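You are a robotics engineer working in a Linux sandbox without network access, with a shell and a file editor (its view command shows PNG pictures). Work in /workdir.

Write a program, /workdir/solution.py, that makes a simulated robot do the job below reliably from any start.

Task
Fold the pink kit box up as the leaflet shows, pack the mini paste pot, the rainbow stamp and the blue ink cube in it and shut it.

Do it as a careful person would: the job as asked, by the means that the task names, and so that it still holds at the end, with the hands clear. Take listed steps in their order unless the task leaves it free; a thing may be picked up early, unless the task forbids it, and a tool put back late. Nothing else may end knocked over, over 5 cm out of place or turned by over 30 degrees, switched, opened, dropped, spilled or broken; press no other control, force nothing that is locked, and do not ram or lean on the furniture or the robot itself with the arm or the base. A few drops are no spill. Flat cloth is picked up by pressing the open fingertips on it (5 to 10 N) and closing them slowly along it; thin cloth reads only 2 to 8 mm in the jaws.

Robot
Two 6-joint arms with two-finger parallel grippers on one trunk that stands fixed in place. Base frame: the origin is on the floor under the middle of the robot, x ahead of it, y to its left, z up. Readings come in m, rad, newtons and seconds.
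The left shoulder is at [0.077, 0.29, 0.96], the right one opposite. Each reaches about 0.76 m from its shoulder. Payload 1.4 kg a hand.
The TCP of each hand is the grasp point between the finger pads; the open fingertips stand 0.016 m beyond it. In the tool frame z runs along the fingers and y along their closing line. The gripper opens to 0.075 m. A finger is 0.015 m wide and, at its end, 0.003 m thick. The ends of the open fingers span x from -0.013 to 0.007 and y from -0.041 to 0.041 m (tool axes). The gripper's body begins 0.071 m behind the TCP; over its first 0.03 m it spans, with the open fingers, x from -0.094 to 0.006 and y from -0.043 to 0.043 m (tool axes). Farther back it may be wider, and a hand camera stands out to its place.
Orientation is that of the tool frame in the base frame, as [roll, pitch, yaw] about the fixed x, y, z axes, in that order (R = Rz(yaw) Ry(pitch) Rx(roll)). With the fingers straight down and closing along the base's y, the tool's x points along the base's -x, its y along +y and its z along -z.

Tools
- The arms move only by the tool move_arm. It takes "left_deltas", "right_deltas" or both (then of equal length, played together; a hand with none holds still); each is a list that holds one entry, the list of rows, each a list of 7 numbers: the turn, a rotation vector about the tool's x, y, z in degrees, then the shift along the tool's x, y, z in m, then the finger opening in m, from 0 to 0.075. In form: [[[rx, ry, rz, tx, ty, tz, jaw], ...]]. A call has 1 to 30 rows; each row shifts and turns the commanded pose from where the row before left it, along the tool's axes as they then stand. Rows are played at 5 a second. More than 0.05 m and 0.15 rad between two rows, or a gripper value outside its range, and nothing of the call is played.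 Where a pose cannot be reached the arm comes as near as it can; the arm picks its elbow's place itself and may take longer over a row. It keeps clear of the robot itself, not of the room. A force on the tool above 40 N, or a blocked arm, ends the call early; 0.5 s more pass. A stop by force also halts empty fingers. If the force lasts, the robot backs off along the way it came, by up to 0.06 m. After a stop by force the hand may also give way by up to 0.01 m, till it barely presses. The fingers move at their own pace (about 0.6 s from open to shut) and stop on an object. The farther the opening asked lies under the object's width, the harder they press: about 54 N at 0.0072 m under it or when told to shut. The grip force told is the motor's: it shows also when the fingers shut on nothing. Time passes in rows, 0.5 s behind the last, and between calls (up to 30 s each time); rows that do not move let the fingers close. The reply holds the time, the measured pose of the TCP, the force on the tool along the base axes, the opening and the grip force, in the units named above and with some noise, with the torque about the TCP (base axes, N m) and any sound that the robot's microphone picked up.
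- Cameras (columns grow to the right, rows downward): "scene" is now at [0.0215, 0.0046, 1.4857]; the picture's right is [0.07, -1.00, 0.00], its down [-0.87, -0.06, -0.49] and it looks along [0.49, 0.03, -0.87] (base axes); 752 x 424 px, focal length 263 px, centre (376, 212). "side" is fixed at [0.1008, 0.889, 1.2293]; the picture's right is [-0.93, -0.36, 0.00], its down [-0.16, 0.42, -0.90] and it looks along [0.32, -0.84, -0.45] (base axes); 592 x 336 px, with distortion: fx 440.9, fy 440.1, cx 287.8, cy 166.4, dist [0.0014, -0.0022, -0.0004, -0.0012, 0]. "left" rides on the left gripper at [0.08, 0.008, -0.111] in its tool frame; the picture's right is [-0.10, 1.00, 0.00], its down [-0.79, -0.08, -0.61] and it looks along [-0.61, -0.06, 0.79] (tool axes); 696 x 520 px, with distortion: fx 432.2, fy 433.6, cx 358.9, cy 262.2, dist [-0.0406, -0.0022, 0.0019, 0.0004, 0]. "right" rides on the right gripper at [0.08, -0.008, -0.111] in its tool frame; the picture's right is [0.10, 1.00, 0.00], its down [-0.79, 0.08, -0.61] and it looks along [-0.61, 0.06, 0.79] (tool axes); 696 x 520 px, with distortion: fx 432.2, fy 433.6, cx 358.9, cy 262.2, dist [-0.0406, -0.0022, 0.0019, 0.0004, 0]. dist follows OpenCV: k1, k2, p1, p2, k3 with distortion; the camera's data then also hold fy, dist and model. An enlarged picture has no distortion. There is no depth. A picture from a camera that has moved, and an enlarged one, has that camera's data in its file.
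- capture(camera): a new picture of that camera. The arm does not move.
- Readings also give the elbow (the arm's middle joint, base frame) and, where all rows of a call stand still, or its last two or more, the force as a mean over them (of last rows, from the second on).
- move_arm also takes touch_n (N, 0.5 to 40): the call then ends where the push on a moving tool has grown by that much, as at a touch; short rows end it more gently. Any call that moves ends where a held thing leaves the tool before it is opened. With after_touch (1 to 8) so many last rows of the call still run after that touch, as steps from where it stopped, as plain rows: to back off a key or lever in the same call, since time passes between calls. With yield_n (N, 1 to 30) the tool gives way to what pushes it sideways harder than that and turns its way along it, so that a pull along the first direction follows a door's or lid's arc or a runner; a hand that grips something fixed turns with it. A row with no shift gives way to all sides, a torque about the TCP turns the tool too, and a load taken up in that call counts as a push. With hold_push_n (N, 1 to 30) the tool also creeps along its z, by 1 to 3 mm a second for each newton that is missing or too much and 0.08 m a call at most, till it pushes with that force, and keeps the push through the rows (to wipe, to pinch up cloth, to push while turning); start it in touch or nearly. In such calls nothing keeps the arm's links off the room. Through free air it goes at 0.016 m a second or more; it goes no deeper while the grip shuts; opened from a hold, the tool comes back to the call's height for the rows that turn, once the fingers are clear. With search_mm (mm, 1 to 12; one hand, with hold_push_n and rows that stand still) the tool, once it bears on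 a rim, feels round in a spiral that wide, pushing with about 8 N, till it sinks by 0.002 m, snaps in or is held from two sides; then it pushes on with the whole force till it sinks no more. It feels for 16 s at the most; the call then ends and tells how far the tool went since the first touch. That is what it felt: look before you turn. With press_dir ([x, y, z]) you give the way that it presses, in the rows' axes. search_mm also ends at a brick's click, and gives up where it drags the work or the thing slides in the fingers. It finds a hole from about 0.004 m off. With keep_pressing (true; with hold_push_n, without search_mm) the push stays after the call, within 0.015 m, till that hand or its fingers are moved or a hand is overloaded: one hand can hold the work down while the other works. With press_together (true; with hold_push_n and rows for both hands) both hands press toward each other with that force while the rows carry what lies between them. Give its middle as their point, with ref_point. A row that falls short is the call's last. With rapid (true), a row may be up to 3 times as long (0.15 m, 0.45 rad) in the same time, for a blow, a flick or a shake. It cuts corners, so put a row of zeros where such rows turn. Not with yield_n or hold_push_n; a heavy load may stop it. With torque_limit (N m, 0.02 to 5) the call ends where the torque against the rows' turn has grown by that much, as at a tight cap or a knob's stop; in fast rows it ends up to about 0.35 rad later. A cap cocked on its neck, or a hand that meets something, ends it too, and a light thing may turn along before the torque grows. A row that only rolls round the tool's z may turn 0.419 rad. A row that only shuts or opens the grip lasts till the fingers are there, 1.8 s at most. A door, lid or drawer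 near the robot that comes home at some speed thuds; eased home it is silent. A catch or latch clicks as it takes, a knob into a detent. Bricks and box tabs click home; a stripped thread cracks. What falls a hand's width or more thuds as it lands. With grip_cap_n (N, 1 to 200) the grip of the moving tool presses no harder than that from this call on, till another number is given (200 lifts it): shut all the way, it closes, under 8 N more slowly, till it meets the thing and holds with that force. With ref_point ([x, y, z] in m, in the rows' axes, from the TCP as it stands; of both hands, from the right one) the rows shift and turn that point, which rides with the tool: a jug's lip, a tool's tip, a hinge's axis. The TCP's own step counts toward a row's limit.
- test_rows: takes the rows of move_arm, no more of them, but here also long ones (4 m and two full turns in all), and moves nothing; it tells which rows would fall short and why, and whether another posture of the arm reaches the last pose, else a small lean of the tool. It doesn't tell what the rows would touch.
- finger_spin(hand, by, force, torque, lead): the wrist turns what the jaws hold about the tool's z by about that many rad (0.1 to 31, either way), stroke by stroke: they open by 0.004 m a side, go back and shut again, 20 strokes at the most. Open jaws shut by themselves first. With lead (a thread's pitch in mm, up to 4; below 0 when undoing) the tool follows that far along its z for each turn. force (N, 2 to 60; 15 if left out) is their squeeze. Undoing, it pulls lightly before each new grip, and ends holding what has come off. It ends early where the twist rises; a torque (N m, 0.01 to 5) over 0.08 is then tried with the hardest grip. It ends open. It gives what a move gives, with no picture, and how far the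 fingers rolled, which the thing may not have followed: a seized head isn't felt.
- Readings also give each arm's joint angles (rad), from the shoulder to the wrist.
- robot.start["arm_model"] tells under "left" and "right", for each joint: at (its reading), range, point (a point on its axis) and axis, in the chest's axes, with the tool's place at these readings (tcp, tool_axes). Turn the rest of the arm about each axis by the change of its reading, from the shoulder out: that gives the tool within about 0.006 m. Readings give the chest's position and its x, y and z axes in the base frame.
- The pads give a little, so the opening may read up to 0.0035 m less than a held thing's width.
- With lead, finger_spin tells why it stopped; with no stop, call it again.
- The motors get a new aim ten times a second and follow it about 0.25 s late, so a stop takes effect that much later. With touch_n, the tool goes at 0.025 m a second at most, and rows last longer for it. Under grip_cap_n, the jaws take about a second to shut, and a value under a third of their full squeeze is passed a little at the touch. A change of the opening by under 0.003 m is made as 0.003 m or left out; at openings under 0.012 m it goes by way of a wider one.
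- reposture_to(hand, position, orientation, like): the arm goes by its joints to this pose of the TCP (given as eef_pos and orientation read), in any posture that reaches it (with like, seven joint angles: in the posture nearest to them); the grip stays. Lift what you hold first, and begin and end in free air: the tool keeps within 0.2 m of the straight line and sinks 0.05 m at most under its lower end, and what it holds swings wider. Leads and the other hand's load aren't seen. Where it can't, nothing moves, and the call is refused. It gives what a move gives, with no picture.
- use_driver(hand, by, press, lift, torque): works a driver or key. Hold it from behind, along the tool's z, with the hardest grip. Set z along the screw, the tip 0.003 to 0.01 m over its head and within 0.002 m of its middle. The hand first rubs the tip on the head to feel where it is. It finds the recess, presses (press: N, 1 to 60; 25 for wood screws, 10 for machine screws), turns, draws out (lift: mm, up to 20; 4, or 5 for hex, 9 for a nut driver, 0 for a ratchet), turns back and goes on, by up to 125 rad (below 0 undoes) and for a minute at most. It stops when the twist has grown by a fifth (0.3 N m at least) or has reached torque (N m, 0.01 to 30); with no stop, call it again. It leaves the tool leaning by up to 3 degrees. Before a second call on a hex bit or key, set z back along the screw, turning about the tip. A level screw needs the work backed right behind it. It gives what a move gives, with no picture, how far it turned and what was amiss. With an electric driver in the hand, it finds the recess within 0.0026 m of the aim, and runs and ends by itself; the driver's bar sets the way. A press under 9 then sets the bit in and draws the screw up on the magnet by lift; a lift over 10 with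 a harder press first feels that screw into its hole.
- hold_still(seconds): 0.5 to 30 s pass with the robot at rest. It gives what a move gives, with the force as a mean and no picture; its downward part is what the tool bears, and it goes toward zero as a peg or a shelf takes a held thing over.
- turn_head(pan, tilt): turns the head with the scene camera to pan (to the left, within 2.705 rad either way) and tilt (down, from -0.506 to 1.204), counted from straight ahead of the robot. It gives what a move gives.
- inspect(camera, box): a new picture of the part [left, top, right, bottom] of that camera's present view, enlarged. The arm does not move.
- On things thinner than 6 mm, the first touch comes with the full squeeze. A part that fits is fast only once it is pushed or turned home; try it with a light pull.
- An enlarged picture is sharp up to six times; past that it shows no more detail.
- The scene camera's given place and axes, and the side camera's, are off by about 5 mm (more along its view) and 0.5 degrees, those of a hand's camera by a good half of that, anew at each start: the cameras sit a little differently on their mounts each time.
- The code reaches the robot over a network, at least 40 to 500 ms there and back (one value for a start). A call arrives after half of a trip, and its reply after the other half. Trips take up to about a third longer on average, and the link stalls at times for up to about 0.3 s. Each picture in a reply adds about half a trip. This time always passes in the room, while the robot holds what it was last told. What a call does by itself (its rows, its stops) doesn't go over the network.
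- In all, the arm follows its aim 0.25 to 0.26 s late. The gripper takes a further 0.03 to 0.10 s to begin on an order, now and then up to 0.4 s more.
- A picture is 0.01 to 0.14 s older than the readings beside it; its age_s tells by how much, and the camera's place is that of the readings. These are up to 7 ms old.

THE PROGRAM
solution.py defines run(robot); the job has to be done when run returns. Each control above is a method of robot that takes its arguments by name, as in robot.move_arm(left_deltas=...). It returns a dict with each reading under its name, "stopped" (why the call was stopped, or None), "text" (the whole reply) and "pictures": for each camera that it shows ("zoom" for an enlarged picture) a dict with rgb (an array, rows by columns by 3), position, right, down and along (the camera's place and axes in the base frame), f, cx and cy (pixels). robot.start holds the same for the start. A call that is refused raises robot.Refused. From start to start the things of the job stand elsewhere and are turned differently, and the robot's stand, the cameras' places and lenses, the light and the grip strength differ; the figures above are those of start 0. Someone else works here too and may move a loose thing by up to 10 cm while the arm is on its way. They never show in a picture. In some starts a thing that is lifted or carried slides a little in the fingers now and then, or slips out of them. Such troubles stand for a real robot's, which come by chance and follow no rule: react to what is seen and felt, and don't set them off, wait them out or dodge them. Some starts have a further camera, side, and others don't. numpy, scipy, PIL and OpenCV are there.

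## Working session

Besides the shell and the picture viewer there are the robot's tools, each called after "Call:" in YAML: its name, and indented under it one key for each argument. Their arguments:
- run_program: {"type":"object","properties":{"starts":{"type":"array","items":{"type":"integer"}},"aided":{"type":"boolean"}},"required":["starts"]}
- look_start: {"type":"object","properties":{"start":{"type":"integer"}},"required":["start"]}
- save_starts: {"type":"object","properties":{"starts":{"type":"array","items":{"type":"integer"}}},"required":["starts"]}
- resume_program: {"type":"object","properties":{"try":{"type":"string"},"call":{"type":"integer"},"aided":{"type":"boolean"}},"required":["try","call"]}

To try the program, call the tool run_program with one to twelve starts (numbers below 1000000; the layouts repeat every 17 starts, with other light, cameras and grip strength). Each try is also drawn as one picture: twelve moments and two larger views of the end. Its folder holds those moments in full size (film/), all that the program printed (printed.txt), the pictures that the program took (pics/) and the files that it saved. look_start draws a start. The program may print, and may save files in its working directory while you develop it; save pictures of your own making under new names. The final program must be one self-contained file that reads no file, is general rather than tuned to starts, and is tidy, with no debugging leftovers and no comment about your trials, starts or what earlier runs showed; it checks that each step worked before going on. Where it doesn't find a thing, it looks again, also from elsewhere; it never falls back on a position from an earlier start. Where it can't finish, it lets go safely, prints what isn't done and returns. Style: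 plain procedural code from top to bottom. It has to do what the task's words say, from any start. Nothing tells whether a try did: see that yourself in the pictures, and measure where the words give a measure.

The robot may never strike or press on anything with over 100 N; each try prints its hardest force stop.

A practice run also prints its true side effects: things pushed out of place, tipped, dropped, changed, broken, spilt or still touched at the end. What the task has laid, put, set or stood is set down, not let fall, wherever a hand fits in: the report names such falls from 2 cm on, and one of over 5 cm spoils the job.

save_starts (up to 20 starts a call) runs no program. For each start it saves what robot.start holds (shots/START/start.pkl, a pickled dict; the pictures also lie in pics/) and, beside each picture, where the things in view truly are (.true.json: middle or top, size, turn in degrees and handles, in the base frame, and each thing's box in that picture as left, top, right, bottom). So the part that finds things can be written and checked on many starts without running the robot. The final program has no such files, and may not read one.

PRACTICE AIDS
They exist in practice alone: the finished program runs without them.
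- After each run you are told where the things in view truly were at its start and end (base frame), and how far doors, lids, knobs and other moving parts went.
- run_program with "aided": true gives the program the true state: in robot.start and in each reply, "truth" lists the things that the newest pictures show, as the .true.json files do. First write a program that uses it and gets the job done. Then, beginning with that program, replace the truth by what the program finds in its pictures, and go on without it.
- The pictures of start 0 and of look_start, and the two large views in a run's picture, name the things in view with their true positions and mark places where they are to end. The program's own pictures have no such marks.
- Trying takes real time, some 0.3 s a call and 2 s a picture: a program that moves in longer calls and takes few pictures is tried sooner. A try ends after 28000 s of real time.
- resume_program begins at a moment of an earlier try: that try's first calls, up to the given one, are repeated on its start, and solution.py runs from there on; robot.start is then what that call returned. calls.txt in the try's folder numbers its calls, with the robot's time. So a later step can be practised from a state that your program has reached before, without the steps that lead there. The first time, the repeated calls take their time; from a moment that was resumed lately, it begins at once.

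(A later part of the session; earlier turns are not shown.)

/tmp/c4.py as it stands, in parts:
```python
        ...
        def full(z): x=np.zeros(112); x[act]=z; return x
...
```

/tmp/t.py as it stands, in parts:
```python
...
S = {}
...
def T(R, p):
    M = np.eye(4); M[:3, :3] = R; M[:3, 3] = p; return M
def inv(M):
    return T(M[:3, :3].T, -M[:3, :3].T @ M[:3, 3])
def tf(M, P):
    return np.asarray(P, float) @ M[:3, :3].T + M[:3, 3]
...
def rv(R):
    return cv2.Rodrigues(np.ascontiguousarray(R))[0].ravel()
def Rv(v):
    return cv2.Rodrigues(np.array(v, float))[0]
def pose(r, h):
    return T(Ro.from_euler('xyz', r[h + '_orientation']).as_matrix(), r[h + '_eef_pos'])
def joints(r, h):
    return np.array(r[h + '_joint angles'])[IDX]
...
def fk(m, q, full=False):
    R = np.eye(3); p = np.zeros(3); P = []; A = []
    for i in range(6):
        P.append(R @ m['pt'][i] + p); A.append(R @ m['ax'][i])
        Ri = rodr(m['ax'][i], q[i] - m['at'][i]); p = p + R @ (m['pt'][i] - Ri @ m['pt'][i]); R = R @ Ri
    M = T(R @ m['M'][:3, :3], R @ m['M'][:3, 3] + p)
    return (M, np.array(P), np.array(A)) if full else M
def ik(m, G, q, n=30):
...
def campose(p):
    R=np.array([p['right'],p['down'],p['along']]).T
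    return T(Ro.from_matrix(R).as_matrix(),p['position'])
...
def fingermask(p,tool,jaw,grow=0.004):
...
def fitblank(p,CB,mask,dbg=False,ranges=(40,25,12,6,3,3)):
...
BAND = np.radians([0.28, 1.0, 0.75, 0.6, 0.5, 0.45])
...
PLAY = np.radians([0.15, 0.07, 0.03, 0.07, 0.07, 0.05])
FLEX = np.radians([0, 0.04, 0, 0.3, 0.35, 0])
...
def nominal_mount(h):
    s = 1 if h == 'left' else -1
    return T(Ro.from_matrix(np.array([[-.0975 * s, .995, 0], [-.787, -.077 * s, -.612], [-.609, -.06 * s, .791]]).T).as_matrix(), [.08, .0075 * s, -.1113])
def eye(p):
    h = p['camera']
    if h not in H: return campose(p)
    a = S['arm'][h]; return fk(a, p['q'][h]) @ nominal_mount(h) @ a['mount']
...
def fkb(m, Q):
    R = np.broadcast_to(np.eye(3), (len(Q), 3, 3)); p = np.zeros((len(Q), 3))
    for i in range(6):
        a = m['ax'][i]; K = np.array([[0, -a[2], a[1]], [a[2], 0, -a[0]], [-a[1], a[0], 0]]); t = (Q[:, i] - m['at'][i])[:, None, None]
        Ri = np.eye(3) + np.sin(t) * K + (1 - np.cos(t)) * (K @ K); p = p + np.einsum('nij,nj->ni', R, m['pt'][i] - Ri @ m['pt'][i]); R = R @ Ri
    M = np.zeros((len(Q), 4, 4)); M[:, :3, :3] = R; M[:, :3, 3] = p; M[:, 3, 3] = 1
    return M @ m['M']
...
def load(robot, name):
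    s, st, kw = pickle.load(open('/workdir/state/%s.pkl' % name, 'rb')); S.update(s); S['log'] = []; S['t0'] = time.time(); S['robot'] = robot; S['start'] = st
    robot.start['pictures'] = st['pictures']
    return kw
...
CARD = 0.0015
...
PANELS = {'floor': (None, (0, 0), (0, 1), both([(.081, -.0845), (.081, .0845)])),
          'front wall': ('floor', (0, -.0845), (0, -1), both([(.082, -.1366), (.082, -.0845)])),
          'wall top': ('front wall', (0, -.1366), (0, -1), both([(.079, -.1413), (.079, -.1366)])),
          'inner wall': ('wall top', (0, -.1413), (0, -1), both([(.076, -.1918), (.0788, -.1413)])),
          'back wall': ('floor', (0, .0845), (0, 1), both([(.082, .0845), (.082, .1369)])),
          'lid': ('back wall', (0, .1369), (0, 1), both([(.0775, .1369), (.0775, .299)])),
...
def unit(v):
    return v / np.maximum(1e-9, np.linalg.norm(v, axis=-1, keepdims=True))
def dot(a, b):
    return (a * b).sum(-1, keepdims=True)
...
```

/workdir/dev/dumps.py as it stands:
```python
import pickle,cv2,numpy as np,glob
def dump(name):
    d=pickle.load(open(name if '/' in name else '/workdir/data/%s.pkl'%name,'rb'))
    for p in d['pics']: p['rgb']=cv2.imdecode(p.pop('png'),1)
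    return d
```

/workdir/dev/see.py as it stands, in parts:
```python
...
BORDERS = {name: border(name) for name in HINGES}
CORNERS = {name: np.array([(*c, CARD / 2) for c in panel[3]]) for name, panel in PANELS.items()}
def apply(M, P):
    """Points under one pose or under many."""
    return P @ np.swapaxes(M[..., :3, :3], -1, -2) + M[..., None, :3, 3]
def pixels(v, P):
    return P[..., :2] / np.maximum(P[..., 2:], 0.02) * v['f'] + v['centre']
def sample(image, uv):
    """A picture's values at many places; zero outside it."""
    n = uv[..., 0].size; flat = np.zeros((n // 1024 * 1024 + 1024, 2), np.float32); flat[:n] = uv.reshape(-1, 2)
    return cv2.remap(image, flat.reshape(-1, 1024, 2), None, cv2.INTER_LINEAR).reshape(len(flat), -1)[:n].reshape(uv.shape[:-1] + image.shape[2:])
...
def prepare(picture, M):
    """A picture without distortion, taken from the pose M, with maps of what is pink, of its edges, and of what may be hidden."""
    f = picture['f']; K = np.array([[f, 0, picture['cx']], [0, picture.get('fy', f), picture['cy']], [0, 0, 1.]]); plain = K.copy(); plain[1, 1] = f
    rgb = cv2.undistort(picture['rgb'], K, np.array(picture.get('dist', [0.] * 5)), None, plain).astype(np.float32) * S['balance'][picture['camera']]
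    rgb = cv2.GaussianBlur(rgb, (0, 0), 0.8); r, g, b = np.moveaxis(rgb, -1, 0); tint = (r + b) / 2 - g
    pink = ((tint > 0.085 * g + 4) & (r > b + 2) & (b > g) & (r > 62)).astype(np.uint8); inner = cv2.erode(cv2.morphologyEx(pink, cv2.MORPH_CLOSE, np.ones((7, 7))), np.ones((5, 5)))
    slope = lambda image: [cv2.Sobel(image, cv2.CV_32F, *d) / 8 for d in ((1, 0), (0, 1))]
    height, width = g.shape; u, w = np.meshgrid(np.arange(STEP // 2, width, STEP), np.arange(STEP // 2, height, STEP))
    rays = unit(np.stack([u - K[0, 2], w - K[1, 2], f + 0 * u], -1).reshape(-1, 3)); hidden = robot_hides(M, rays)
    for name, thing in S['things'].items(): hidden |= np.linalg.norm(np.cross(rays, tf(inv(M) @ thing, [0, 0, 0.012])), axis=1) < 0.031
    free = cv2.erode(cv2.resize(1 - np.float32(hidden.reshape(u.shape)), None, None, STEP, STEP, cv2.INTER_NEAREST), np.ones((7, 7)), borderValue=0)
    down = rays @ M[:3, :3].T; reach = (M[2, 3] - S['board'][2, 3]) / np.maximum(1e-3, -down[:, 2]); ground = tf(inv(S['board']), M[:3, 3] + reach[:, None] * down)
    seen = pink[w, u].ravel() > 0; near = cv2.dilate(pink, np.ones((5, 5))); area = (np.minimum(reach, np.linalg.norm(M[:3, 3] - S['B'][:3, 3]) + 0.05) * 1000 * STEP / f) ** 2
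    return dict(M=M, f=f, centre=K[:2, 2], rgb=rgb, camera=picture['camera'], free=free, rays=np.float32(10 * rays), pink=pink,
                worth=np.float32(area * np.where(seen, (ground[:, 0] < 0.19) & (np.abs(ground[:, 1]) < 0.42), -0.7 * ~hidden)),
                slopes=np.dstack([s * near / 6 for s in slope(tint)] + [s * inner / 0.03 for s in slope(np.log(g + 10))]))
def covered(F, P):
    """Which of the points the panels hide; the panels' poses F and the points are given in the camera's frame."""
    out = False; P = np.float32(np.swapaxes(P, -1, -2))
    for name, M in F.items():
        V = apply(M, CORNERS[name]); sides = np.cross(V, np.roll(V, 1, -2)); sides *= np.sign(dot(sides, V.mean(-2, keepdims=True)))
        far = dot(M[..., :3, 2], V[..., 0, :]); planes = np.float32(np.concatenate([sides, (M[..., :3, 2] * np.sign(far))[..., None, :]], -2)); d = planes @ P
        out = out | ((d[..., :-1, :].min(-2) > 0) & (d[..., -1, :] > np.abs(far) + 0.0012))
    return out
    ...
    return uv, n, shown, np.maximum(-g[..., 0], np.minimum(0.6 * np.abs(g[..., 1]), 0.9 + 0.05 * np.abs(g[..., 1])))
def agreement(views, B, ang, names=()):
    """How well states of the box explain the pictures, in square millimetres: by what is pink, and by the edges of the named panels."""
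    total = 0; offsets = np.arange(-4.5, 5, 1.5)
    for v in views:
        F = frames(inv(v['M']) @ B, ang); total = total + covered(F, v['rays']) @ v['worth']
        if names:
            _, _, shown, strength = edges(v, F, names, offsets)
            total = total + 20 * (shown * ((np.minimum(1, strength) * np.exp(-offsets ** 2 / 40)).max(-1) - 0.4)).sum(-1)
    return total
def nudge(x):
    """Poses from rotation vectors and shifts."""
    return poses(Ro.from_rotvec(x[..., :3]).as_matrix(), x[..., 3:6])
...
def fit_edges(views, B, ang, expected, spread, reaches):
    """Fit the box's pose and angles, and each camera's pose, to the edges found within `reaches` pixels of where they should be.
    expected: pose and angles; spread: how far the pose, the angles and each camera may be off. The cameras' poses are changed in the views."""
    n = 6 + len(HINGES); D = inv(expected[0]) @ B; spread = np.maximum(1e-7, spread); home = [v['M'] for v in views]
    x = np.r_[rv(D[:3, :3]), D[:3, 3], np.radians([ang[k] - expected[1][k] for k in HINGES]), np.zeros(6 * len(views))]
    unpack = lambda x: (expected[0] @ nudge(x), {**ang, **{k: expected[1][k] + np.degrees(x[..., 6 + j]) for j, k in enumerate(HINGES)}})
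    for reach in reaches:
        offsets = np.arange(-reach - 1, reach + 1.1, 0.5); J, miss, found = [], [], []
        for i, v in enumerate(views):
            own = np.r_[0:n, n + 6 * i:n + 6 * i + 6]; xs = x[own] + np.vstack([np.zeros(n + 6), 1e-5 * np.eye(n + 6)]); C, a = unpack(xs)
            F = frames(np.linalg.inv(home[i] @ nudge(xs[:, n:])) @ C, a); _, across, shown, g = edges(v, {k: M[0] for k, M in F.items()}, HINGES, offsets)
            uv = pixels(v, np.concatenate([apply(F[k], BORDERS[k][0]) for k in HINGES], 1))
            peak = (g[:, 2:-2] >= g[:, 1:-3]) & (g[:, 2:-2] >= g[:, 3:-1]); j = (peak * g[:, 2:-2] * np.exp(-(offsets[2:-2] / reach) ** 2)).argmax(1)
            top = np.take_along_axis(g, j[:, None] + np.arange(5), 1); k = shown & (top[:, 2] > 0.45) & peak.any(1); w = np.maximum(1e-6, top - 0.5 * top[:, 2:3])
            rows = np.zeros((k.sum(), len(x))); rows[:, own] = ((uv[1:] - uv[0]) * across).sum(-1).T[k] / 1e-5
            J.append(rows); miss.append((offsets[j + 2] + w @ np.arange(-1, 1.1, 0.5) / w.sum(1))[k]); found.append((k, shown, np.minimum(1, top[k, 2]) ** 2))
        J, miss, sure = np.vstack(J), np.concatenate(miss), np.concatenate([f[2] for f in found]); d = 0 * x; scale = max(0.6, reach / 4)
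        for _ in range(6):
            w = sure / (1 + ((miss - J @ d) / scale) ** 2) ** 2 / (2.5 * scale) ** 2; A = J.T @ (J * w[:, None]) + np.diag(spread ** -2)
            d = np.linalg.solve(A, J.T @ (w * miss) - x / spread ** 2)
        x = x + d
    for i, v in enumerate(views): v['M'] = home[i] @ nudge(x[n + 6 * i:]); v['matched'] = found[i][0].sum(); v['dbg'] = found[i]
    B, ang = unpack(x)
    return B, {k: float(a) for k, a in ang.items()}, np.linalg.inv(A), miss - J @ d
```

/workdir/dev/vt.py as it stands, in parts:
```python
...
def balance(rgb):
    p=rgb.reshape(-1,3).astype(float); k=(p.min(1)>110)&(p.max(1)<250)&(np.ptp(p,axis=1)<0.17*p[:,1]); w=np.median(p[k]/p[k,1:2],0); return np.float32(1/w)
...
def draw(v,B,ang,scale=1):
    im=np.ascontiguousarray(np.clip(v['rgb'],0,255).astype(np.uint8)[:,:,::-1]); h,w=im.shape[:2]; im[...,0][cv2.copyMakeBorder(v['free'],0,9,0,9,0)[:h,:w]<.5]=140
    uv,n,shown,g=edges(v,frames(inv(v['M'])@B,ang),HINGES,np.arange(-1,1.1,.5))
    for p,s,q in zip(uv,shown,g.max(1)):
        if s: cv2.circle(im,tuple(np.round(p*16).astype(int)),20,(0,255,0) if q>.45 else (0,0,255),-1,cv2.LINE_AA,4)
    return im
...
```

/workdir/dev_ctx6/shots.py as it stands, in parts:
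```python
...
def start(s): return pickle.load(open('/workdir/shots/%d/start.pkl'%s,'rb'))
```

Call:
run_program:
  starts: [10,6,1]
  aided: true

```text
start 10: the program ran to its end; ended at 219 s after 126 calls; force stops 0; side effects: none; picture: runs/053_start10/film.png
truly, at the start (base frame, m): pink kit box middle [0.334, 0.187, 0.739], turned 41.0 degrees; mini paste pot middle [0.543, 0.072, 0.752], turned 113.0 degrees; pink kit box inside top [0.333, 0.188, 0.74], turned 41.0 degrees; rainbow stamp middle [0.428, -0.126, 0.748], turned -180.0 degrees; blue ink cube middle [0.587, -0.085, 0.748], turned 172.0 degrees; pink kit box back wall middle [0.261, 0.271, 0.739], turned to -0.0 degrees (shut 90.0, open 0.0); pink kit box right side middle [0.415, 0.257, 0.739], turned to -0.0 degrees (shut 90.0, open 0.0); pink kit box right back ear middle [0.343, 0.34, 0.739], turned to 0.0 degrees (shut 90.0, open 0.0); black project board middle [0.388, 0.151, 0.734], turned -45.0 degrees; pink kit box left side middle [0.253, 0.117, 0.739], turned to -0.0 degrees (shut 90.0, open 0.0); pink kit box left back ear middle [0.181, 0.201, 0.739], turned to 0.0 degrees (shut 90.0, open 0.0); pink kit box front wall middle [0.406, 0.104, 0.739], turned to -0.0 degrees (shut 90.0, open 0.0); pink kit box lid middle [0.192, 0.352, 0.739], turned to 0.0 degrees (shut 90.0, open 0.0); pink kit box right front ear middle [0.487, 0.173, 0.739], turned to -0.0 degrees (shut 90.0, open 0.0); pink kit box wall top middle [0.425, 0.082, 0.739], turned to 0.0 degrees (shut 90.0, open 0.0); pink kit box right lid wing middle [0.263, 0.419, 0.739], turned to 0.0 degrees (shut 90.0, open 0.0)
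truly, at the end (base frame, m): pink kit box middle [0.334, 0.187, 0.739], turned 41.0 degrees; mini paste pot middle [0.543, 0.072, 0.752], turned 113.0 degrees; pink kit box inside top [0.333, 0.188, 0.74], turned 41.0 degrees; rainbow stamp middle [0.428, -0.126, 0.748], turned -180.0 degrees; blue ink cube middle [0.587, -0.085, 0.748], turned 172.0 degrees; pink kit box right lid wing middle [0.263, 0.419, 0.739], turned to 0.0 degrees (shut 90.0, open 0.0); pink kit box lid flap middle [0.124, 0.43, 0.739], turned to 0.0 degrees (shut 90.0, open 0.0); pink kit box lid middle [0.192, 0.352, 0.739], turned to 0.0 degrees (shut 90.0, open 0.0); pink kit box right back ear middle [0.343, 0.34, 0.739], turned to 0.0 degrees (shut 90.0, open 0.0); pink kit box back wall middle [0.261, 0.271, 0.739], turned to -0.0 degrees (shut 90.0, open 0.0); shut purple tin middle [0.085, 0.622, 0.74], turned -33.0 degrees; shut green tin middle [0.164, 0.694, 0.74], turned -40.0 degrees; pink kit box left lid wing middle [0.115, 0.291, 0.739], turned to 0.0 degrees (shut 90.0, open 0.0); shut orange tin middle [0.082, 0.707, 0.74], turned -65.0 degrees; pink kit box right side middle [0.415, 0.257, 0.739], turned to -0.0 degrees (shut 90.0, open 0.0); pink kit box left back ear middle [0.181, 0.201, 0.739], turned to 0.0 degrees (shut 90.0, open 0.0)
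truly, parts that move: pink kit box back wall turns from 90 (shut) to 0 (open) degrees: -0 at the start, -0 to -0 on the way, -0 at the end; pink kit box right side turns from 90 (shut) to 0 (open) degrees: -0 at the start, -0 to -0 on the way, -0 at the end; pink kit box right back ear turns from 90 (shut) to 0 (open) degrees: 0 at the start, 0 to 0 on the way, 0 at the end; pink kit box left side turns from 90 (shut) to 0 (open) degrees: -0 at the start, -0 to -0 on the way, -0 at the end; pink kit box left back ear turns from 90 (shut) to 0 (open) degrees: 0 at the start, 0 to 0 on the way, 0 at the end; pink kit box front wall turns from 90 (shut) to 0 (open) degrees: -0 at the start, -0 to -0 on the way, -0 at the end; pink kit box lid turns from 90 (shut) to 0 (open) degrees: 0 at the start, 0 to 0 on the way, 0 at the end; pink kit box right front ear turns from 90 (shut) to 0 (open) degrees: -0 at the start, -0 to -0 on the way, -0 at the end

start 6: the program ran to its end; ended at 278 s after 133 calls; force stops 0; side effects: none; picture: runs/053_start6/film.png
truly, at the start (base frame, m): pink kit box middle [0.473, 0.143, 0.739], turned 0.0 degrees; mini paste pot middle [0.476, -0.183, 0.752], turned -13.0 degrees; pink kit box inside top [0.474, 0.145, 0.74], turned 0.0 degrees; rainbow stamp middle [0.497, -0.093, 0.749], turned 71.0 degrees; blue ink cube middle [0.606, -0.189, 0.748], turned 113.0 degrees; pink kit box left side middle [0.366, 0.144, 0.739], turned to -0.0 degrees (shut 90.0, open 0.0); pink kit box left front ear middle [0.366, 0.033, 0.739], turned to -0.0 degrees (shut 90.0, open 0.0); pink kit box left back ear middle [0.368, 0.254, 0.739], turned to 0.0 degrees (shut 90.0, open 0.0); black project board middle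 [0.479, 0.155, 0.734], turned -90.0 degrees; pink kit box front wall middle [0.473, 0.033, 0.739], turned to -0.0 degrees (shut 90.0, open 0.0); pink kit box back wall middle [0.474, 0.254, 0.739], turned to -0.0 degrees (shut 90.0, open 0.0); pink kit box wall top middle [0.472, 0.004, 0.739], turned to -0.0 degrees (shut 90.0, open 0.0); pink kit box inner wall middle [0.472, -0.024, 0.739], turned to -0.0 degrees (shut 90.0, open 0.0); pink kit box left lid wing middle [0.377, 0.366, 0.739], turned to 0.0 degrees (shut 90.0, open 0.0); pink kit box right side middle [0.581, 0.143, 0.739], turned to -0.0 degrees (shut 90.0, open 0.0); pink kit box lid middle [0.475, 0.361, 0.739], turned to 0.0 degrees (shut 90.0, open 0.0)
truly, at the end (base frame, m): pink kit box middle [0.473, 0.143, 0.739], turned 0.0 degrees; mini paste pot middle [0.476, -0.183, 0.752], turned -13.0 degrees; pink kit box inside top [0.474, 0.145, 0.74], turned 0.0 degrees; rainbow stamp middle [0.497, -0.093, 0.749], turned 71.0 degrees; blue ink cube middle [0.606, -0.189, 0.748], turned 113.0 degrees; pink kit box left lid wing middle [0.377, 0.366, 0.739], turned to 0.0 degrees (shut 90.0, open 0.0); pink kit box lid flap middle [0.476, 0.464, 0.739], turned to 0.0 degrees (shut 90.0, open 0.0); pink kit box left back ear middle [0.368, 0.254, 0.739], turned to 0.0 degrees (shut 90.0, open 0.0); pink kit box lid middle [0.475, 0.361, 0.739], turned to 0.0 degrees (shut 90.0, open 0.0); pink kit box back wall middle [0.474, 0.254, 0.739], turned to -0.0 degrees (shut 90.0, open 0.0); pink kit box right lid wing middle [0.573, 0.364, 0.739], turned to 0.0 degrees (shut 90.0, open 0.0); pink kit box left side middle [0.366, 0.144, 0.739], turned to -0.0 degrees (shut 90.0, open 0.0); red ribbon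 reel middle [0.6, -0.37, 0.739], turned -90.0 degrees
truly, parts that move: pink kit box left side turns from 90 (shut) to 0 (open) degrees: -0 at the start, -0 to -0 on the way, -0 at the end; pink kit box left front ear turns from 90 (shut) to 0 (open) degrees: -0 at the start, -0 to -0 on the way, -0 at the end; pink kit box left back ear turns from 90 (shut) to 0 (open) degrees: 0 at the start, 0 to 0 on the way, 0 at the end; pink kit box front wall turns from 90 (shut) to 0 (open) degrees: -0 at the start, -0 to -0 on the way, -0 at the end; pink kit box back wall turns from 90 (shut) to 0 (open) degrees: -0 at the start, -0 to -0 on the way, -0 at the end; pink kit box wall top turns from 90 (shut) to 0 (open) degrees: -0 at the start, -0 to -0 on the way, -0 at the end; pink kit box inner wall turns from 90 (shut) to 0 (open) degrees: -0 at the start, -0 to -0 on the way, -0 at the end; pink kit box left lid wing turns from 90 (shut) to 0 (open) degrees: 0 at the start, 0 to 0 on the way, 0 at the end

start 1: the program ran to its end; ended at 232 s after 133 calls; force stops 0; side effects: none; picture: runs/053_start1/film.png
truly, at the start (base frame, m): pink kit box middle [0.367, 0.16, 0.739], turned -1.0 degrees; mini paste pot middle [0.436, -0.162, 0.752], turned 92.0 degrees; pink kit box inside top [0.367, 0.161, 0.74], turned -1.0 degrees; rainbow stamp middle [0.365, -0.167, 0.749], turned -100.0 degrees; blue ink cube middle [0.226, -0.164, 0.748], turned -133.0 degrees; pink kit box front wall middle [0.366, 0.049, 0.739], turned to -0.0 degrees (shut 90.0, open 0.0); pink kit box left front ear middle [0.259, 0.049, 0.739], turned to -0.0 degrees (shut 90.0, open 0.0); pink kit box left side middle [0.26, 0.161, 0.739], turned to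 -0.0 degrees (shut 90.0, open 0.0); pink kit box wall top middle [0.366, 0.021, 0.739], turned to -0.0 degrees (shut 90.0, open 0.0); black project board middle [0.373, 0.171, 0.734], turned -91.0 degrees; pink kit box inner wall middle [0.366, -0.007, 0.739], turned to -0.0 degrees (shut 90.0, open 0.0); pink kit box right front ear middle [0.473, 0.047, 0.739], turned to -0.0 degrees (shut 90.0, open 0.0); pink kit box right side middle [0.475, 0.158, 0.739], turned to -0.0 degrees (shut 90.0, open 0.0); pink kit box back wall middle [0.369, 0.27, 0.739], turned to -0.0 degrees (shut 90.0, open 0.0); pink kit box left back ear middle [0.262, 0.271, 0.739], turned to 0.0 degrees (shut 90.0, open 0.0); pink kit box right back ear middle [0.475, 0.268, 0.739], turned to 0.0 degrees (shut 90.0, open 0.0)
truly, at the end (base frame, m): pink kit box middle [0.367, 0.16, 0.739], turned -1.0 degrees; mini paste pot middle [0.436, -0.162, 0.752], turned 92.0 degrees; pink kit box inside top [0.367, 0.161, 0.74], turned -1.0 degrees; rainbow stamp middle [0.365, -0.167, 0.749], turned -100.0 degrees; blue ink cube middle [0.226, -0.164, 0.748], turned -133.0 degrees; pink kit box left lid wing middle [0.272, 0.382, 0.739], turned to 0.0 degrees (shut 90.0, open 0.0); pink kit box lid flap middle [0.371, 0.48, 0.739], turned to 0.0 degrees (shut 90.0, open 0.0); pink kit box lid middle [0.37, 0.377, 0.739], turned to 0.0 degrees (shut 90.0, open 0.0); pink kit box left back ear middle [0.262, 0.271, 0.739], turned to 0.0 degrees (shut 90.0, open 0.0); pink kit box back wall middle [0.369, 0.27, 0.739], turned to -0.0 degrees (shut 90.0, open 0.0); pink kit box right lid wing middle [0.468, 0.38, 0.739], turned to 0.0 degrees (shut 90.0, open 0.0); red ribbon reel middle [0.5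, -0.37, 0.739], turned -90.0 degrees; pink kit box right back ear middle [0.475, 0.268, 0.739], turned to 0.0 degrees (shut 90.0, open 0.0); pink kit box left side middle [0.26, 0.161, 0.739], turned to -0.0 degrees (shut 90.0, open 0.0); shut purple tin middle [0.5, 0.63, 0.74], turned -78.0 degrees; black project board middle [0.373, 0.171, 0.734], turned -91.0 degrees
truly, parts that move: pink kit box front wall turns from 90 (shut) to 0 (open) degrees: -0 at the start, -0 to -0 on the way, -0 at the end; pink kit box left front ear turns from 90 (shut) to 0 (open) degrees: -0 at the start, -0 to -0 on the way, -0 at the end; pink kit box left side turns from 90 (shut) to 0 (open) degrees: -0 at the start, -0 to -0 on the way, -0 at the end; pink kit box wall top turns from 90 (shut) to 0 (open) degrees: -0 at the start, -0 to -0 on the way, -0 at the end; pink kit box inner wall turns from 90 (shut) to 0 (open) degrees: -0 at the start, -0 to -0 on the way, -0 at the end; pink kit box right front ear turns from 90 (shut) to 0 (open) degrees: -0 at the start, -0 to -0 on the way, -0 at the end; pink kit box right side turns from 90 (shut) to 0 (open) degrees: -0 at the start, -0 to -0 on the way, -0 at the end; pink kit box back wall turns from 90 (shut) to 0 (open) degrees: -0 at the start, -0 to -0 on the way, -0 at the end
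```

```bash
cd /workdir && python3 - <<'P'
s=open('dev/see.py').read()
a=s.index('def covered'); b=s.index('def agreement')
s=s[:a]+'''def first_hit(F, P):
    """How many times as far as the points P the first panel lies on their rays; the panels' poses F and the points are in the camera's frame."""
    out = np.float32(99); P = np.float32(np.swapaxes(P, -1, -2))
    for name, M in F.items():
        V = apply(M, CORNERS[name]); sides = np.cross(V, np.roll(V, 1, -2)); sides *= np.sign(dot(sides, V.mean(-2, keepdims=True)))
        d = np.float32(np.concatenate([sides, (M[..., :3, 2] / (dot(M[..., :3, 2], V[..., 0, :]) + 1e-9))[..., None, :]], -2)) @ P
        out = np.where(d[..., :-1, :].min(-2) > 0, np.minimum(out, 1 / np.maximum(1e-6, d[..., -1, :])), out)
    return out
def edges(v, F, names, offsets):
    """For the borders of these panels: where they show, the way across, whether they stand free and in sight, and how much of an edge lies at each offset."""
    shape = np.broadcast_shapes(*[F[n].shape for n in names]); M = np.stack([np.broadcast_to(F[n], shape) for n in names], -3)
    M = M[..., np.repeat(range(len(names)), [len(BORDERS[n][0]) for n in names]), :3, :]; P, out = (np.vstack([BORDERS[n][i] for n in names]) for i in (0, 1))
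    P, out, up = np.einsum('...ij,...j', M[..., :3], P) + M[..., 3], np.einsum('...ij,...j', M[..., :3], out), M[..., 2]
    across = unit(np.cross(np.cross(out, up), P)); across *= np.sign(dot(across, out)); n = unit(across[..., :2])
    uv = pixels(v, P + across * np.abs(dot(across, up)) * CARD / 2); beyond = first_hit(F, P + 0.0025 * across)
    shown = ((beyond - 1) * P[..., 2] > 0.008) & (sample(v['free'], uv) > 0.5) & (P[..., 2] > 0.05)
    g = sample(v['slopes'], uv[..., None, :] + n[..., None, :] * offsets[:, None]); g = g[..., 0::2] * n[..., None, :1] + g[..., 1::2] * n[..., None, 1:]
    return uv, n, shown, np.where(beyond[..., None] > 9, -g[..., 0], np.abs(g[..., 1])), beyond > 9
'''+s[b:]
s=s.replace("covered(F, v['rays']) @ v['worth']","(first_hit(F, v['rays']) < 9) @ v['worth']").replace("np.float32(10 * rays)","np.float32(rays)")
s=s.replace("_, _, shown, strength = edges","_, _, shown, strength, _ = edges").replace("_, across, shown, g = edges","_, across, shown, g, outer = edges")
s=s.replace("np.minimum(1, top[k, 2]) ** 2)","(np.minimum(1, top[:, 2]) ** 2 * np.where(outer, 1, 0.3))[k])").replace("s * inner / 0.03","s * inner / 0.04")
open('dev/see.py','w').write(s)
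s=open('dev/vt.py').read().replace("uv,n,shown,g=edges","uv,n,shown,g,_=edges"); open('dev/vt.py','w').write(s)
P
cat > /tmp/t2.py <<'E'
exec(open('/workdir/dev/vt.py').read())
for s in eval(sys.argv[1]):
    D=pickle.load(open('data/cal_%d.pkl'%s,'rb')); st=shots.start(s); ang={n:0. for n in PANELS}; B=D['B']
    S.update(arm=D['arm'],board=D['board'],B=B,ang=ang,things=D['things'],held={}); S['balance']={c:balance(st['pictures'][c]['rgb']) for c in ('scene',)+H}; out=[]
    for p in D['data']:
        p['rgb']=cv2.imdecode(p.pop('png'),1); h=p['camera']; S['r']=p['r']
        for g in H: S['arm'][g]['q']=p['q'][g]
        M=eye(p); v=prepare(p,M)
        _,_,cov,e=fit_edges([v],B,ang,(B,ang),np.r_[np.zeros(20),[.05]*3,[.02]*3],(24,12,6,3,2,2))
        CB,e2,ok,d=fitblank(p,inv(v['M'])@B,fingermask(dict(p),pose(p['r'],h),0.075),ranges=(6,3,3)); M2=B@inv(CB); E=inv(M2)@v['M']
        out.append(dict(h=h,r=p['r'],cmd=p['cmd'],q=p['q'][h],M=v['M'],M2=M2,cov=cov[-6:,-6:],n=len(e),e=np.median(abs(e)),e2=np.median(abs(e2)),d=np.r_[np.degrees(rv(E[:3,:3])),E[:3,3]*1e3],given=campose(p)))
    pickle.dump((out,D['arm'],B),open('data/calm_%d.pkl'%s,'wb'))
    print(s,len(out),'n',np.percentile([o['n'] for o in out],[0,10,50]),'e',np.percentile([o['e'] for o in out],[50,90,100]),'old',np.percentile([o['e2'] for o in out],[50,90,100]))
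    d=np.array([o['d'] for o in out]); print(' diff med',np.median(d,0),'mad',np.median(abs(d),0),'sd',np.median([np.sqrt(np.diag(o['cov']))*([57.3]*3+[1e3]*3) for o in out],0))
E
export OMP_NUM_THREADS=1; python3 /tmp/t2.py '[10]' & python3 /tmp/t2.py '[6,1]'; wait
```

```text
10 57 n [ 49.  86. 105.] e [0.0352 0.0466 0.2243] old [0.0825 0.1207 0.2584]
 diff med [ 0.0137 -0.0024 -0.0134  0.0309  0.0102  0.0725] mad [0.045  0.0676 0.0313 0.5493 0.3634 0.2709] sd [0.3179 0.3833 0.1439 2.4507 2.2464 0.9605]
6 62 n [ 51.   75.2 132.5] e [0.0471 0.0662 0.0826] old [0.0793 0.1363 0.2374]
 diff med [-0.0002 -0.0075  0.0071  0.026  -0.0248  0.1319] mad [0.034  0.0398 0.0157 0.2805 0.2391 0.2683] sd [0.1904 0.2269 0.1132 1.649  1.3096 0.7371]
1 62 n [ 59.   75.4 128.5] e [0.0431 0.0727 0.3939] old [0.0975 0.1536 0.2483]
 diff med [ 0.0183 -0.0055  0.0058  0.0338  0.0697  0.1449] mad [0.0499 0.0541 0.0194 0.455  0.3142 0.2226] sd [0.2055 0.2295 0.1162 1.5095 1.3587 0.6258]
```

```bash
cd /workdir && cat > /tmp/t3.py <<'E'
exec(open('/workdir/dev/vt.py').read())
out,arm,B=pickle.load(open('data/calm_10.pkl','rb'))
for o in [o for o in out if o['h']=='right'][::2]:
    G=pose(o['r'],'right'); mount=inv(G)@o['given']; Gt=o['M']@inv(mount)
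    print(np.degrees(joints(o['r'],'right')).round().astype(int),'dp',((Gt-G)[:3,3]*1e3).round(1),'dRw',np.degrees(rv(Gt[:3,:3]@G[:3,:3].T)).round(1),'dRt',np.degrees(rv(G[:3,:3].T@Gt[:3,:3])).round(1),o['n'])
print(mount-nominal_mount('right'))
E
python3 /tmp/t3.py
```

```text
[59 47 60 61 76 41] dp [-17.2  17.    2.6] dRw [ 5.1 -4.5  2.6] dRt [-3.3 -4.9 -4.3] 102
[ 67  66  25  83  94 -48] dp [-3.3 19.9 -0.8] dRw [ 4.6 -2.6  2.4] dRt [ 4.3 -3.3 -2.1] 96
[ 34  39 100  26  50  81] dp [-13.9   5.9   9.8] dRw [ 3.7 -7.   2.3] dRt [-4.4 -0.9 -6.9] 72
[ 65  33  89  42 102 108] dp [-19.3  20.6  11.1] dRw [ 4.2 -2.9  2.6] dRt [-5.3  1.6 -1.6] 104
[27 23 95 51 58 34] dp [-10.7   6.6   5.4] dRw [ 2.8 -7.5  2.2] dRt [-2.7 -4.8 -6.2] 141
[29 67 53 63 36 33] dp [-0.9  2.  -4.2] dRw [ 3.7 -7.4  1.3] dRt [-1.7 -3.4 -7.5] 132
[50 34 76 60 91 82] dp [-13.4  18.5   9. ] dRw [ 4.1 -4.3  2.5] dRt [-5.8 -1.  -2.5] 106
[ 77  12 111  25  93 109] dp [-25.6  14.   15.2] dRw [ 5.1 -3.1  3. ] dRt [-5.5  1.9 -3.2] 98
[44 44 92 20 48 88] dp [-16.1   5.9  10.5] dRw [ 4.8 -6.8  1.7] dRt [-4.7 -0.6 -7. ] 103
[ 63  46  67  62 111   4] dp [-20.3  19.9  -0.3] dRw [ 4.1 -2.8  2.4] dRt [ 0.1 -5.5 -0.5] 105
[69 53 39 79 97 11] dp [-21.3  22.   -0.4] dRw [ 4.6 -2.8  2.8] dRt [-0.5 -5.6 -2.2] 105
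[ 54   5 105  52 102 -36] dp [-16.4  17.8   7. ] dRw [ 4.  -4.2  2.2] dRt [ 3.9 -4.7 -1.3] 208
[  41   17  127    0   79 -102] dp [-12.8   9.8  21.6] dRw [ 3.  -6.4  2.1] dRt [ 5.9  1.5 -4. ] 108
[ 56  30  70  66  77 -89] dp [-13.2  19.5   9.7] dRw [ 4.6 -4.5  2.7] dRt [ 5.5  0.4 -4.3] 125
[  72   48   71   48  109 -109] dp [-18.8  19.1   8.7] dRw [ 4.  -2.3  2.3] dRt [ 4.7  2.  -0.9] 109
[ -8  -4 103  87  90  -5] dp [-2.3 -4.  -1.7] dRw [-0.7 -6.9  2.9] dRt [ 0.7 -6.9 -2.9] 49
[[ 0.0001  0.0001 -0.0001 -0.0004]
 [-0.     -0.001   0.0015  0.0002]
 [-0.0018 -0.0002 -0.0002 -0.    ]
 [ 0.      0.      0.      0.    ]]
```

```bash
cd /workdir && cat > /tmp/t3.py <<'E'
exec(open('/workdir/dev/vt.py').read())
def torque(m,q):
    M,P,A=fk(m,q,True); C=np.array([(P[1]+P[2])/2,(P[2]+P[3])/2,(P[3]+P[4])/2,P[5],tf(M,[-0.04,0,-0.09])]); W=9.81*np.array([1.47,.98,.47,.4,.7]); g=np.zeros(6)
    for j in range(1,6): d=W[j-1:]@(C[j-1:]-P[j]); g[j]=A[j][1]*d[0]-A[j][0]*d[1]
    return g
def load_(s,h):
    out,arm,B=pickle.load(open('data/calm_%d.pkl'%s,'rb')); m=arm[h]['nom']; O=[o for o in out if o['h']==h and o['e']<.12]
    for o in O:
        o['raw']=ik(m,pose(o['r'],h),joints(o['r'],h))[0]; o['g']=torque(m,o['raw']); o['dir']=np.clip(2*(o['cmd']-o['raw'])/BAND,-1,1)
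        o['W']=np.linalg.cholesky(np.linalg.inv(o['cov']*.15**2+np.diag([.001]*3+[.0003]*3)**2)).T
    return m,O
TERMS=dict(off=(6,.06),mount=(6,None),base=(6,None),flex=(6,.005),play=(6,.003),gain=(6,.02),geo=(36,None))
def model(m,h,O,p):
    Q=np.array([o['raw'] for o in O]); g=np.array([o['g'] for o in O]); d=np.array([o['dir'] for o in O])
    Q=Q+p['off']+g*(FLEX+p['flex'])-d*(PLAY+p['play'])+p['gain']*(Q-Q.mean(0)); mm=dict(m); ge=p['geo'].reshape(6,6)
    mm['ax']=unit(m['ax']+np.cross(ge[:,:3],m['ax'])); mm['pt']=m['pt']+ge[:,3:]
    x=p['base']; G=T(Rv(x[:3]),m['pt'][0]-Rv(x[:3])@m['pt'][0]+x[3:])
    return G@fkb(mm,Q)@nominal_mount(h)@nudge(p['mount'])
def fit(m,h,O,use,scale={}):
    pr={k:np.full(n,s) if s else np.tile([.02]*3+[.01]*3,n//6) for k,(n,s) in TERMS.items()}; pr.update(scale)
    def un(z):
        p={k:np.zeros(n) for k,(n,_) in TERMS.items()}; i=0
        for k in use: n=TERMS[k][0]; p[k]=z[i:i+n]*pr[k]; i+=n
        return p
    Mi=np.linalg.inv([o['M'] for o in O]); W=np.array([o['W'] for o in O])
    def err(z): E=Mi@model(m,h,O,un(z)); return np.c_[Ro.from_matrix(E[:,:3,:3]).as_rotvec(),E[:,:3,3]]
    z=least_squares(lambda z:np.r_[np.einsum('nij,nj->ni',W,err(z)).ravel(),z],np.zeros(sum(TERMS[k][0] for k in use)),loss='soft_l1',f_scale=2).x; e=err(z)
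    tip=e[:,3:]+np.cross(e[:,:3],tf(inv(nominal_mount(h)),[0,0,.01]))
    return un(z),np.sqrt((tip**2).sum(1).mean())*1e3,np.degrees(np.sqrt((e[:,:3]**2).sum(1).mean())),e
if __name__=='__main__':
  for s in (10,6,1):
    for h in H:
        m,O=load_(s,h); base=['off','mount','base']
        print(s,h,len(O),*['%s %.1f/%.2f'%(u,*fit(m,h,O,base+u)[1:3]) for u in ([],['flex'],['play'],['gain'],['geo'],['flex','play'],['flex','play','gain','geo'])])
        p=fit(m,h,O,base+['flex','play'])[0]; print('   off',np.degrees(p['off']).round(1),'base',np.degrees(p['base'][:3]).round(1),(p['base'][3:]*1e3).round(1),'flex',np.degrees(p['flex']+FLEX).round(2),'play',np.degrees(p['play']+PLAY).round(2))
E
OMP_NUM_THREADS=1 python3 /tmp/t3.py
```

```text
10 left 25 [] 1.6/0.32 ['flex'] 1.6/0.29 ['play'] 1.6/0.31 ['gain'] 1.4/0.28 ['geo'] 1.5/0.28 ['flex', 'play'] 1.5/0.29 ['flex', 'play', 'gain', 'geo'] 1.3/0.26
   off [-0.3  0.1  0.2 -0.6 -2.2  5.9] base [ 0.1 -0.5  0. ] [ 0.2  7.5 -0.2] flex [0.   0.03 0.01 0.49 0.66 0.09] play [0.07 0.06 0.01 0.07 0.04 0.05]
10 right 31 [] 6.0/0.34 ['flex'] 5.9/0.33 ['play'] 5.8/0.35 ['gain'] 5.7/0.31 ['geo'] 4.9/0.32 ['flex', 'play'] 5.7/0.33 ['flex', 'play', 'gain', 'geo'] 4.5/0.30
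   off [-0.  -0.5  0.3 -6.5 -0.6 -2.2] base [-0.1 -1.1 -0. ] [-24.7   1.9  -3.4] flex [0.   0.06 0.08 0.2  0.49 0.04] play [0.08 0.06 0.04 0.04 0.08 0.05]
6 left 31 [] 1.6/0.26 ['flex'] 1.6/0.25 ['play'] 1.6/0.25 ['gain'] 1.6/0.24 ['geo'] 1.5/0.26 ['flex', 'play'] 1.6/0.23 ['flex', 'play', 'gain', 'geo'] 1.5/0.22
   off [-0.8 -0.1  0.5  4.  -2.7  1.6] base [ 0.4 -1.   0.1] [18.5  2.8 -5.6] flex [0.   0.06 0.01 0.44 0.61 0.04] play [ 0.1   0.08 -0.01  0.01  0.08  0.02]
6 right 31 [] 3.4/0.31 ['flex'] 3.4/0.31 ['play'] 3.2/0.30 ['gain'] 3.4/0.30 ['geo'] 3.0/0.30 ['flex', 'play'] 3.2/0.30 ['flex', 'play', 'gain', 'geo'] 2.6/0.27
   off [-0.6  0.3  0.   4.  -1.3 -0.5] base [-0.  -0.9 -0.1] [16.2  1.6 -3.6] flex [0.   0.04 0.03 0.21 0.58 0.06] play [ 0.19  0.08  0.   -0.    0.06  0.04]
1 left 30 [] 1.5/0.34 ['flex'] 1.4/0.31 ['play'] 1.4/0.34 ['gain'] 1.5/0.30 ['geo'] 1.3/0.33 ['flex', 'play'] 1.4/0.30 ['flex', 'play', 'gain', 'geo'] 1.2/0.28
   off [-0.2  0.2  0.5 -0.1 -0.5 -2. ] base [-0.1 -1.2  0. ] [ 3.1 -0.9 -1.3] flex [-0.    0.06  0.04  0.54  0.91 -0.  ] play [ 0.1   0.05 -0.02  0.06  0.05  0.04]
1 right 31 [] 2.8/0.26 ['flex'] 2.8/0.24 ['play'] 2.8/0.25 ['gain'] 2.8/0.24 ['geo'] 2.5/0.26 ['flex', 'play'] 2.7/0.23 ['flex', 'play', 'gain', 'geo'] 2.3/0.22
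   off [-0.1  0.5 -0.4 -4.1 -0.4  2.3] base [-0.4 -1.5 -0. ] [-16.9   0.4  -1.8] flex [ 0.    0.06  0.07  0.26  0.64 -0.02] play [ 0.09  0.06  0.03  0.05 -0.02  0.06]
```

```bash
cd /workdir && cat > /tmp/t4.py <<'E'
__name__='x'; exec(open('/tmp/t3.py').read())
m,O=load_(10,'right'); p,a,b,e=fit(m,'right',O,['off','mount','base'])
G=model(m,'right',O,p)@inv(nominal_mount('right')@nudge(p['mount']))
for i in np.argsort([o['raw'][0] for o in O]):
    o=O[i]; Gt=o['M']@inv(nominal_mount('right')@nudge(p['mount'])); Gr=pose(o['r'],'right')
    print('%2d'%i,np.degrees(o['raw']).round().astype(int),'res',((Gt-G[i])[:3,3]*1e3).round().astype(int),'true-read',((Gt-Gr)[:3,3]*1e3).round().astype(int),'tcp',(Gr[:3,3]*100).round().astype(int),'z',(Gr[:3,2]*10).round().astype(int), np.degrees(o['raw']-joints(o['r'],'right')).round(1)[[0,1,2,3]])
E
OMP_NUM_THREADS=1 python3 /tmp/t4.py
```

```text
30 [ -7  -4 103  87  90  -5] res [ 1 -2  0] true-read [ 1 -5 -8] tcp [ 24 -33 101] z [ -1   0 -10] [ 0.   0.   0.1 -0. ]
 8 [27 23 95 51 58 34] res [-1  0 -1] true-read [-8  9 -1] tcp [34 -4 94] z [-1  6 -8] [-0.   0.1 -0.1  0.1]
10 [29 67 53 63 36 33] res [12 -2 -3] true-read [ -1   6 -10] tcp [39  5 84] z [-4  7 -6] [ 0.   0.1 -0.1  0. ]
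25 [  32   39   84   43   60 -110] res [-1  0  0] true-read [-7 16 10] tcp [46  0 86] z [-1  5 -8] [ 0.   0.  -0.1  0. ]
 4 [ 34  39 100  26  50  81] res [ 1 -1  1] true-read [-13   9   3] tcp [34  6 85] z [-2  6 -7] [ 0.  -0.1 -0.  -0. ]
15 [ 36  22 129  -7  60 111] res [0 2 1] true-read [-16  10  14] tcp [33  4 87] z [ 1  7 -7] [0. 0. 0. 0.]
24 [  41   17  127    0   79 -102] res [1 1 1] true-read [-12  16  18] tcp [40 -2 86] z [ 3  5 -8] [-0.   0.1  0.   0. ]
 3 [43 70 37 73 45 36] res [17 -2 -3] true-read [  4  10 -11] tcp [32 13 86] z [-5  5 -7] [-0.   0.  -0.1  0. ]
16 [44 44 92 20 48 88] res [-1  0  0] true-read [-16   9   4] tcp [31 14 86] z [-2  7 -7] [-0.   0.  -0.   0.1]
 9 [46 37 68 72 64 20] res [-2  0  0] true-read [-11  17  -6] tcp [28  5 95] z [-3  3 -9] [-0.1 -0.1  0.   0. ]
11 [ 46  27 102  31  81  80] res [0 1 1] true-read [-11  15   6] tcp [32  6 87] z [ 1  3 -9] [ 0.  -0.   0.  -0.1]
12 [50 34 76 60 91 82] res [0 0 0] true-read [-11  18   3] tcp [32  7 92] z [  1   1 -10] [-0.   0.  -0.1  0. ]
 5 [ 51  63  32  80  76 105] res [18 -3 -3] true-read [ 7 15 -2] tcp [34 17 89] z [ -1   2 -10] [ 0.  -0.   0.1 -0.1]
21 [52 47 79 34 85 -4] res [0 1 2] true-read [-10  20   4] tcp [35  9 81] z [ 1  3 -9] [-0. -0.  0.  0.]
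27 [ 53  55  48  74  83 -64] res [ 3 -1 -2] true-read [-6 22 -3] tcp [37  7 87] z [ -1   1 -10] [-0.  -0.2  0.3 -0.2]
22 [ 54   5 105  52 102 -36] res [-1  1 -1] true-read [-13  22   3] tcp [30 -6 97] z [ 3  1 -9] [-0.1 -0.  -0.  -0.1]
 7 [ 56  14 132  -6  82 112] res [2 0 2] true-read [-18  13  15] tcp [25 10 88] z [ 2  6 -8] [-0.1 -0.   0.1 -0.1]
26 [ 56  30  70  66  77 -89] res [-1  0  1] true-read [-14  24   5] tcp [32  8 97] z [-1  3 -9] [ 0.  0. -0.  0.]
 0 [59 47 60 60 76 41] res [-3  0 -1] true-read [-15  19  -3] tcp [25 15 89] z [-1  3 -9] [ 0.  -0.   0.1 -0. ]
18 [ 63  46  67  62 111   4] res [ 0 -1  0] true-read [-15  22  -5] tcp [31  6 87] z [ 4 -1 -9] [ 0.   0.1 -0.2  0.1]
 1 [ 64  46  68  54 109 -57] res [0 0 1] true-read [-14  22   1] tcp [35  9 88] z [ 4  0 -9] [-0.  -0.  -0.   0.1]
 6 [ 65  33  89  42 102 108] res [1 0 1] true-read [-16  20   5] tcp [26 14 87] z [ 3  2 -9] [ 0.   0.1 -0.   0.1]
17 [ 65  13 102  44  90  37] res [-1  0  0] true-read [-16  22   2] tcp [20  5 93] z [ 2  3 -9] [ 0.1  0.1 -0.   0. ]
23 [ 65  34  99  16  86 -81] res [0 1 1] true-read [-15  20  12] tcp [30 15 85] z [ 2  5 -8] [-0.  -0.1  0.   0.1]
 2 [ 67  66  25  83  94 -48] res [14 -2 -2] true-read [-2 24 -6] tcp [30 14 88] z [  1   1 -10] [ 0.1 -0.2  0.5 -0.2]
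20 [69 53 39 79 97 11] res [0 0 0] true-read [-17  25  -5] tcp [24 14 92] z [  2   1 -10] [-0.  -0.1  0.2 -0.1]
28 [  72   48   71   48  109 -109] res [0 0 0] true-read [-19  22   2] tcp [31 17 87] z [ 4  1 -9] [-0.1  0.1 -0.1 -0. ]
19 [ 73  49  83  35 136 -23] res [0 0 2] true-read [-17  18  -1] tcp [31  8 83] z [ 7 -1 -7] [ 0.   0.1 -0.1  0.1]
14 [ 77  12 111  25  93 109] res [ 1 -2  0] true-read [-23  16   9] tcp [13 15 94] z [ 2  5 -8] [ 0.   0.1 -0.1  0.1]
13 [ 78  24  82  62 111  76] res [-1 -3 -1] true-read [-22  21  -2] tcp [17 11 95] z [ 4  1 -9] [-0.   0.   0.1 -0. ]
29 [ 92  20  96  43 126 -94] res [-2  0 -2] true-read [-29  20   0] tcp [18 13 98] z [ 6  3 -8] [ 0.   0.   0.  -0.1]
```

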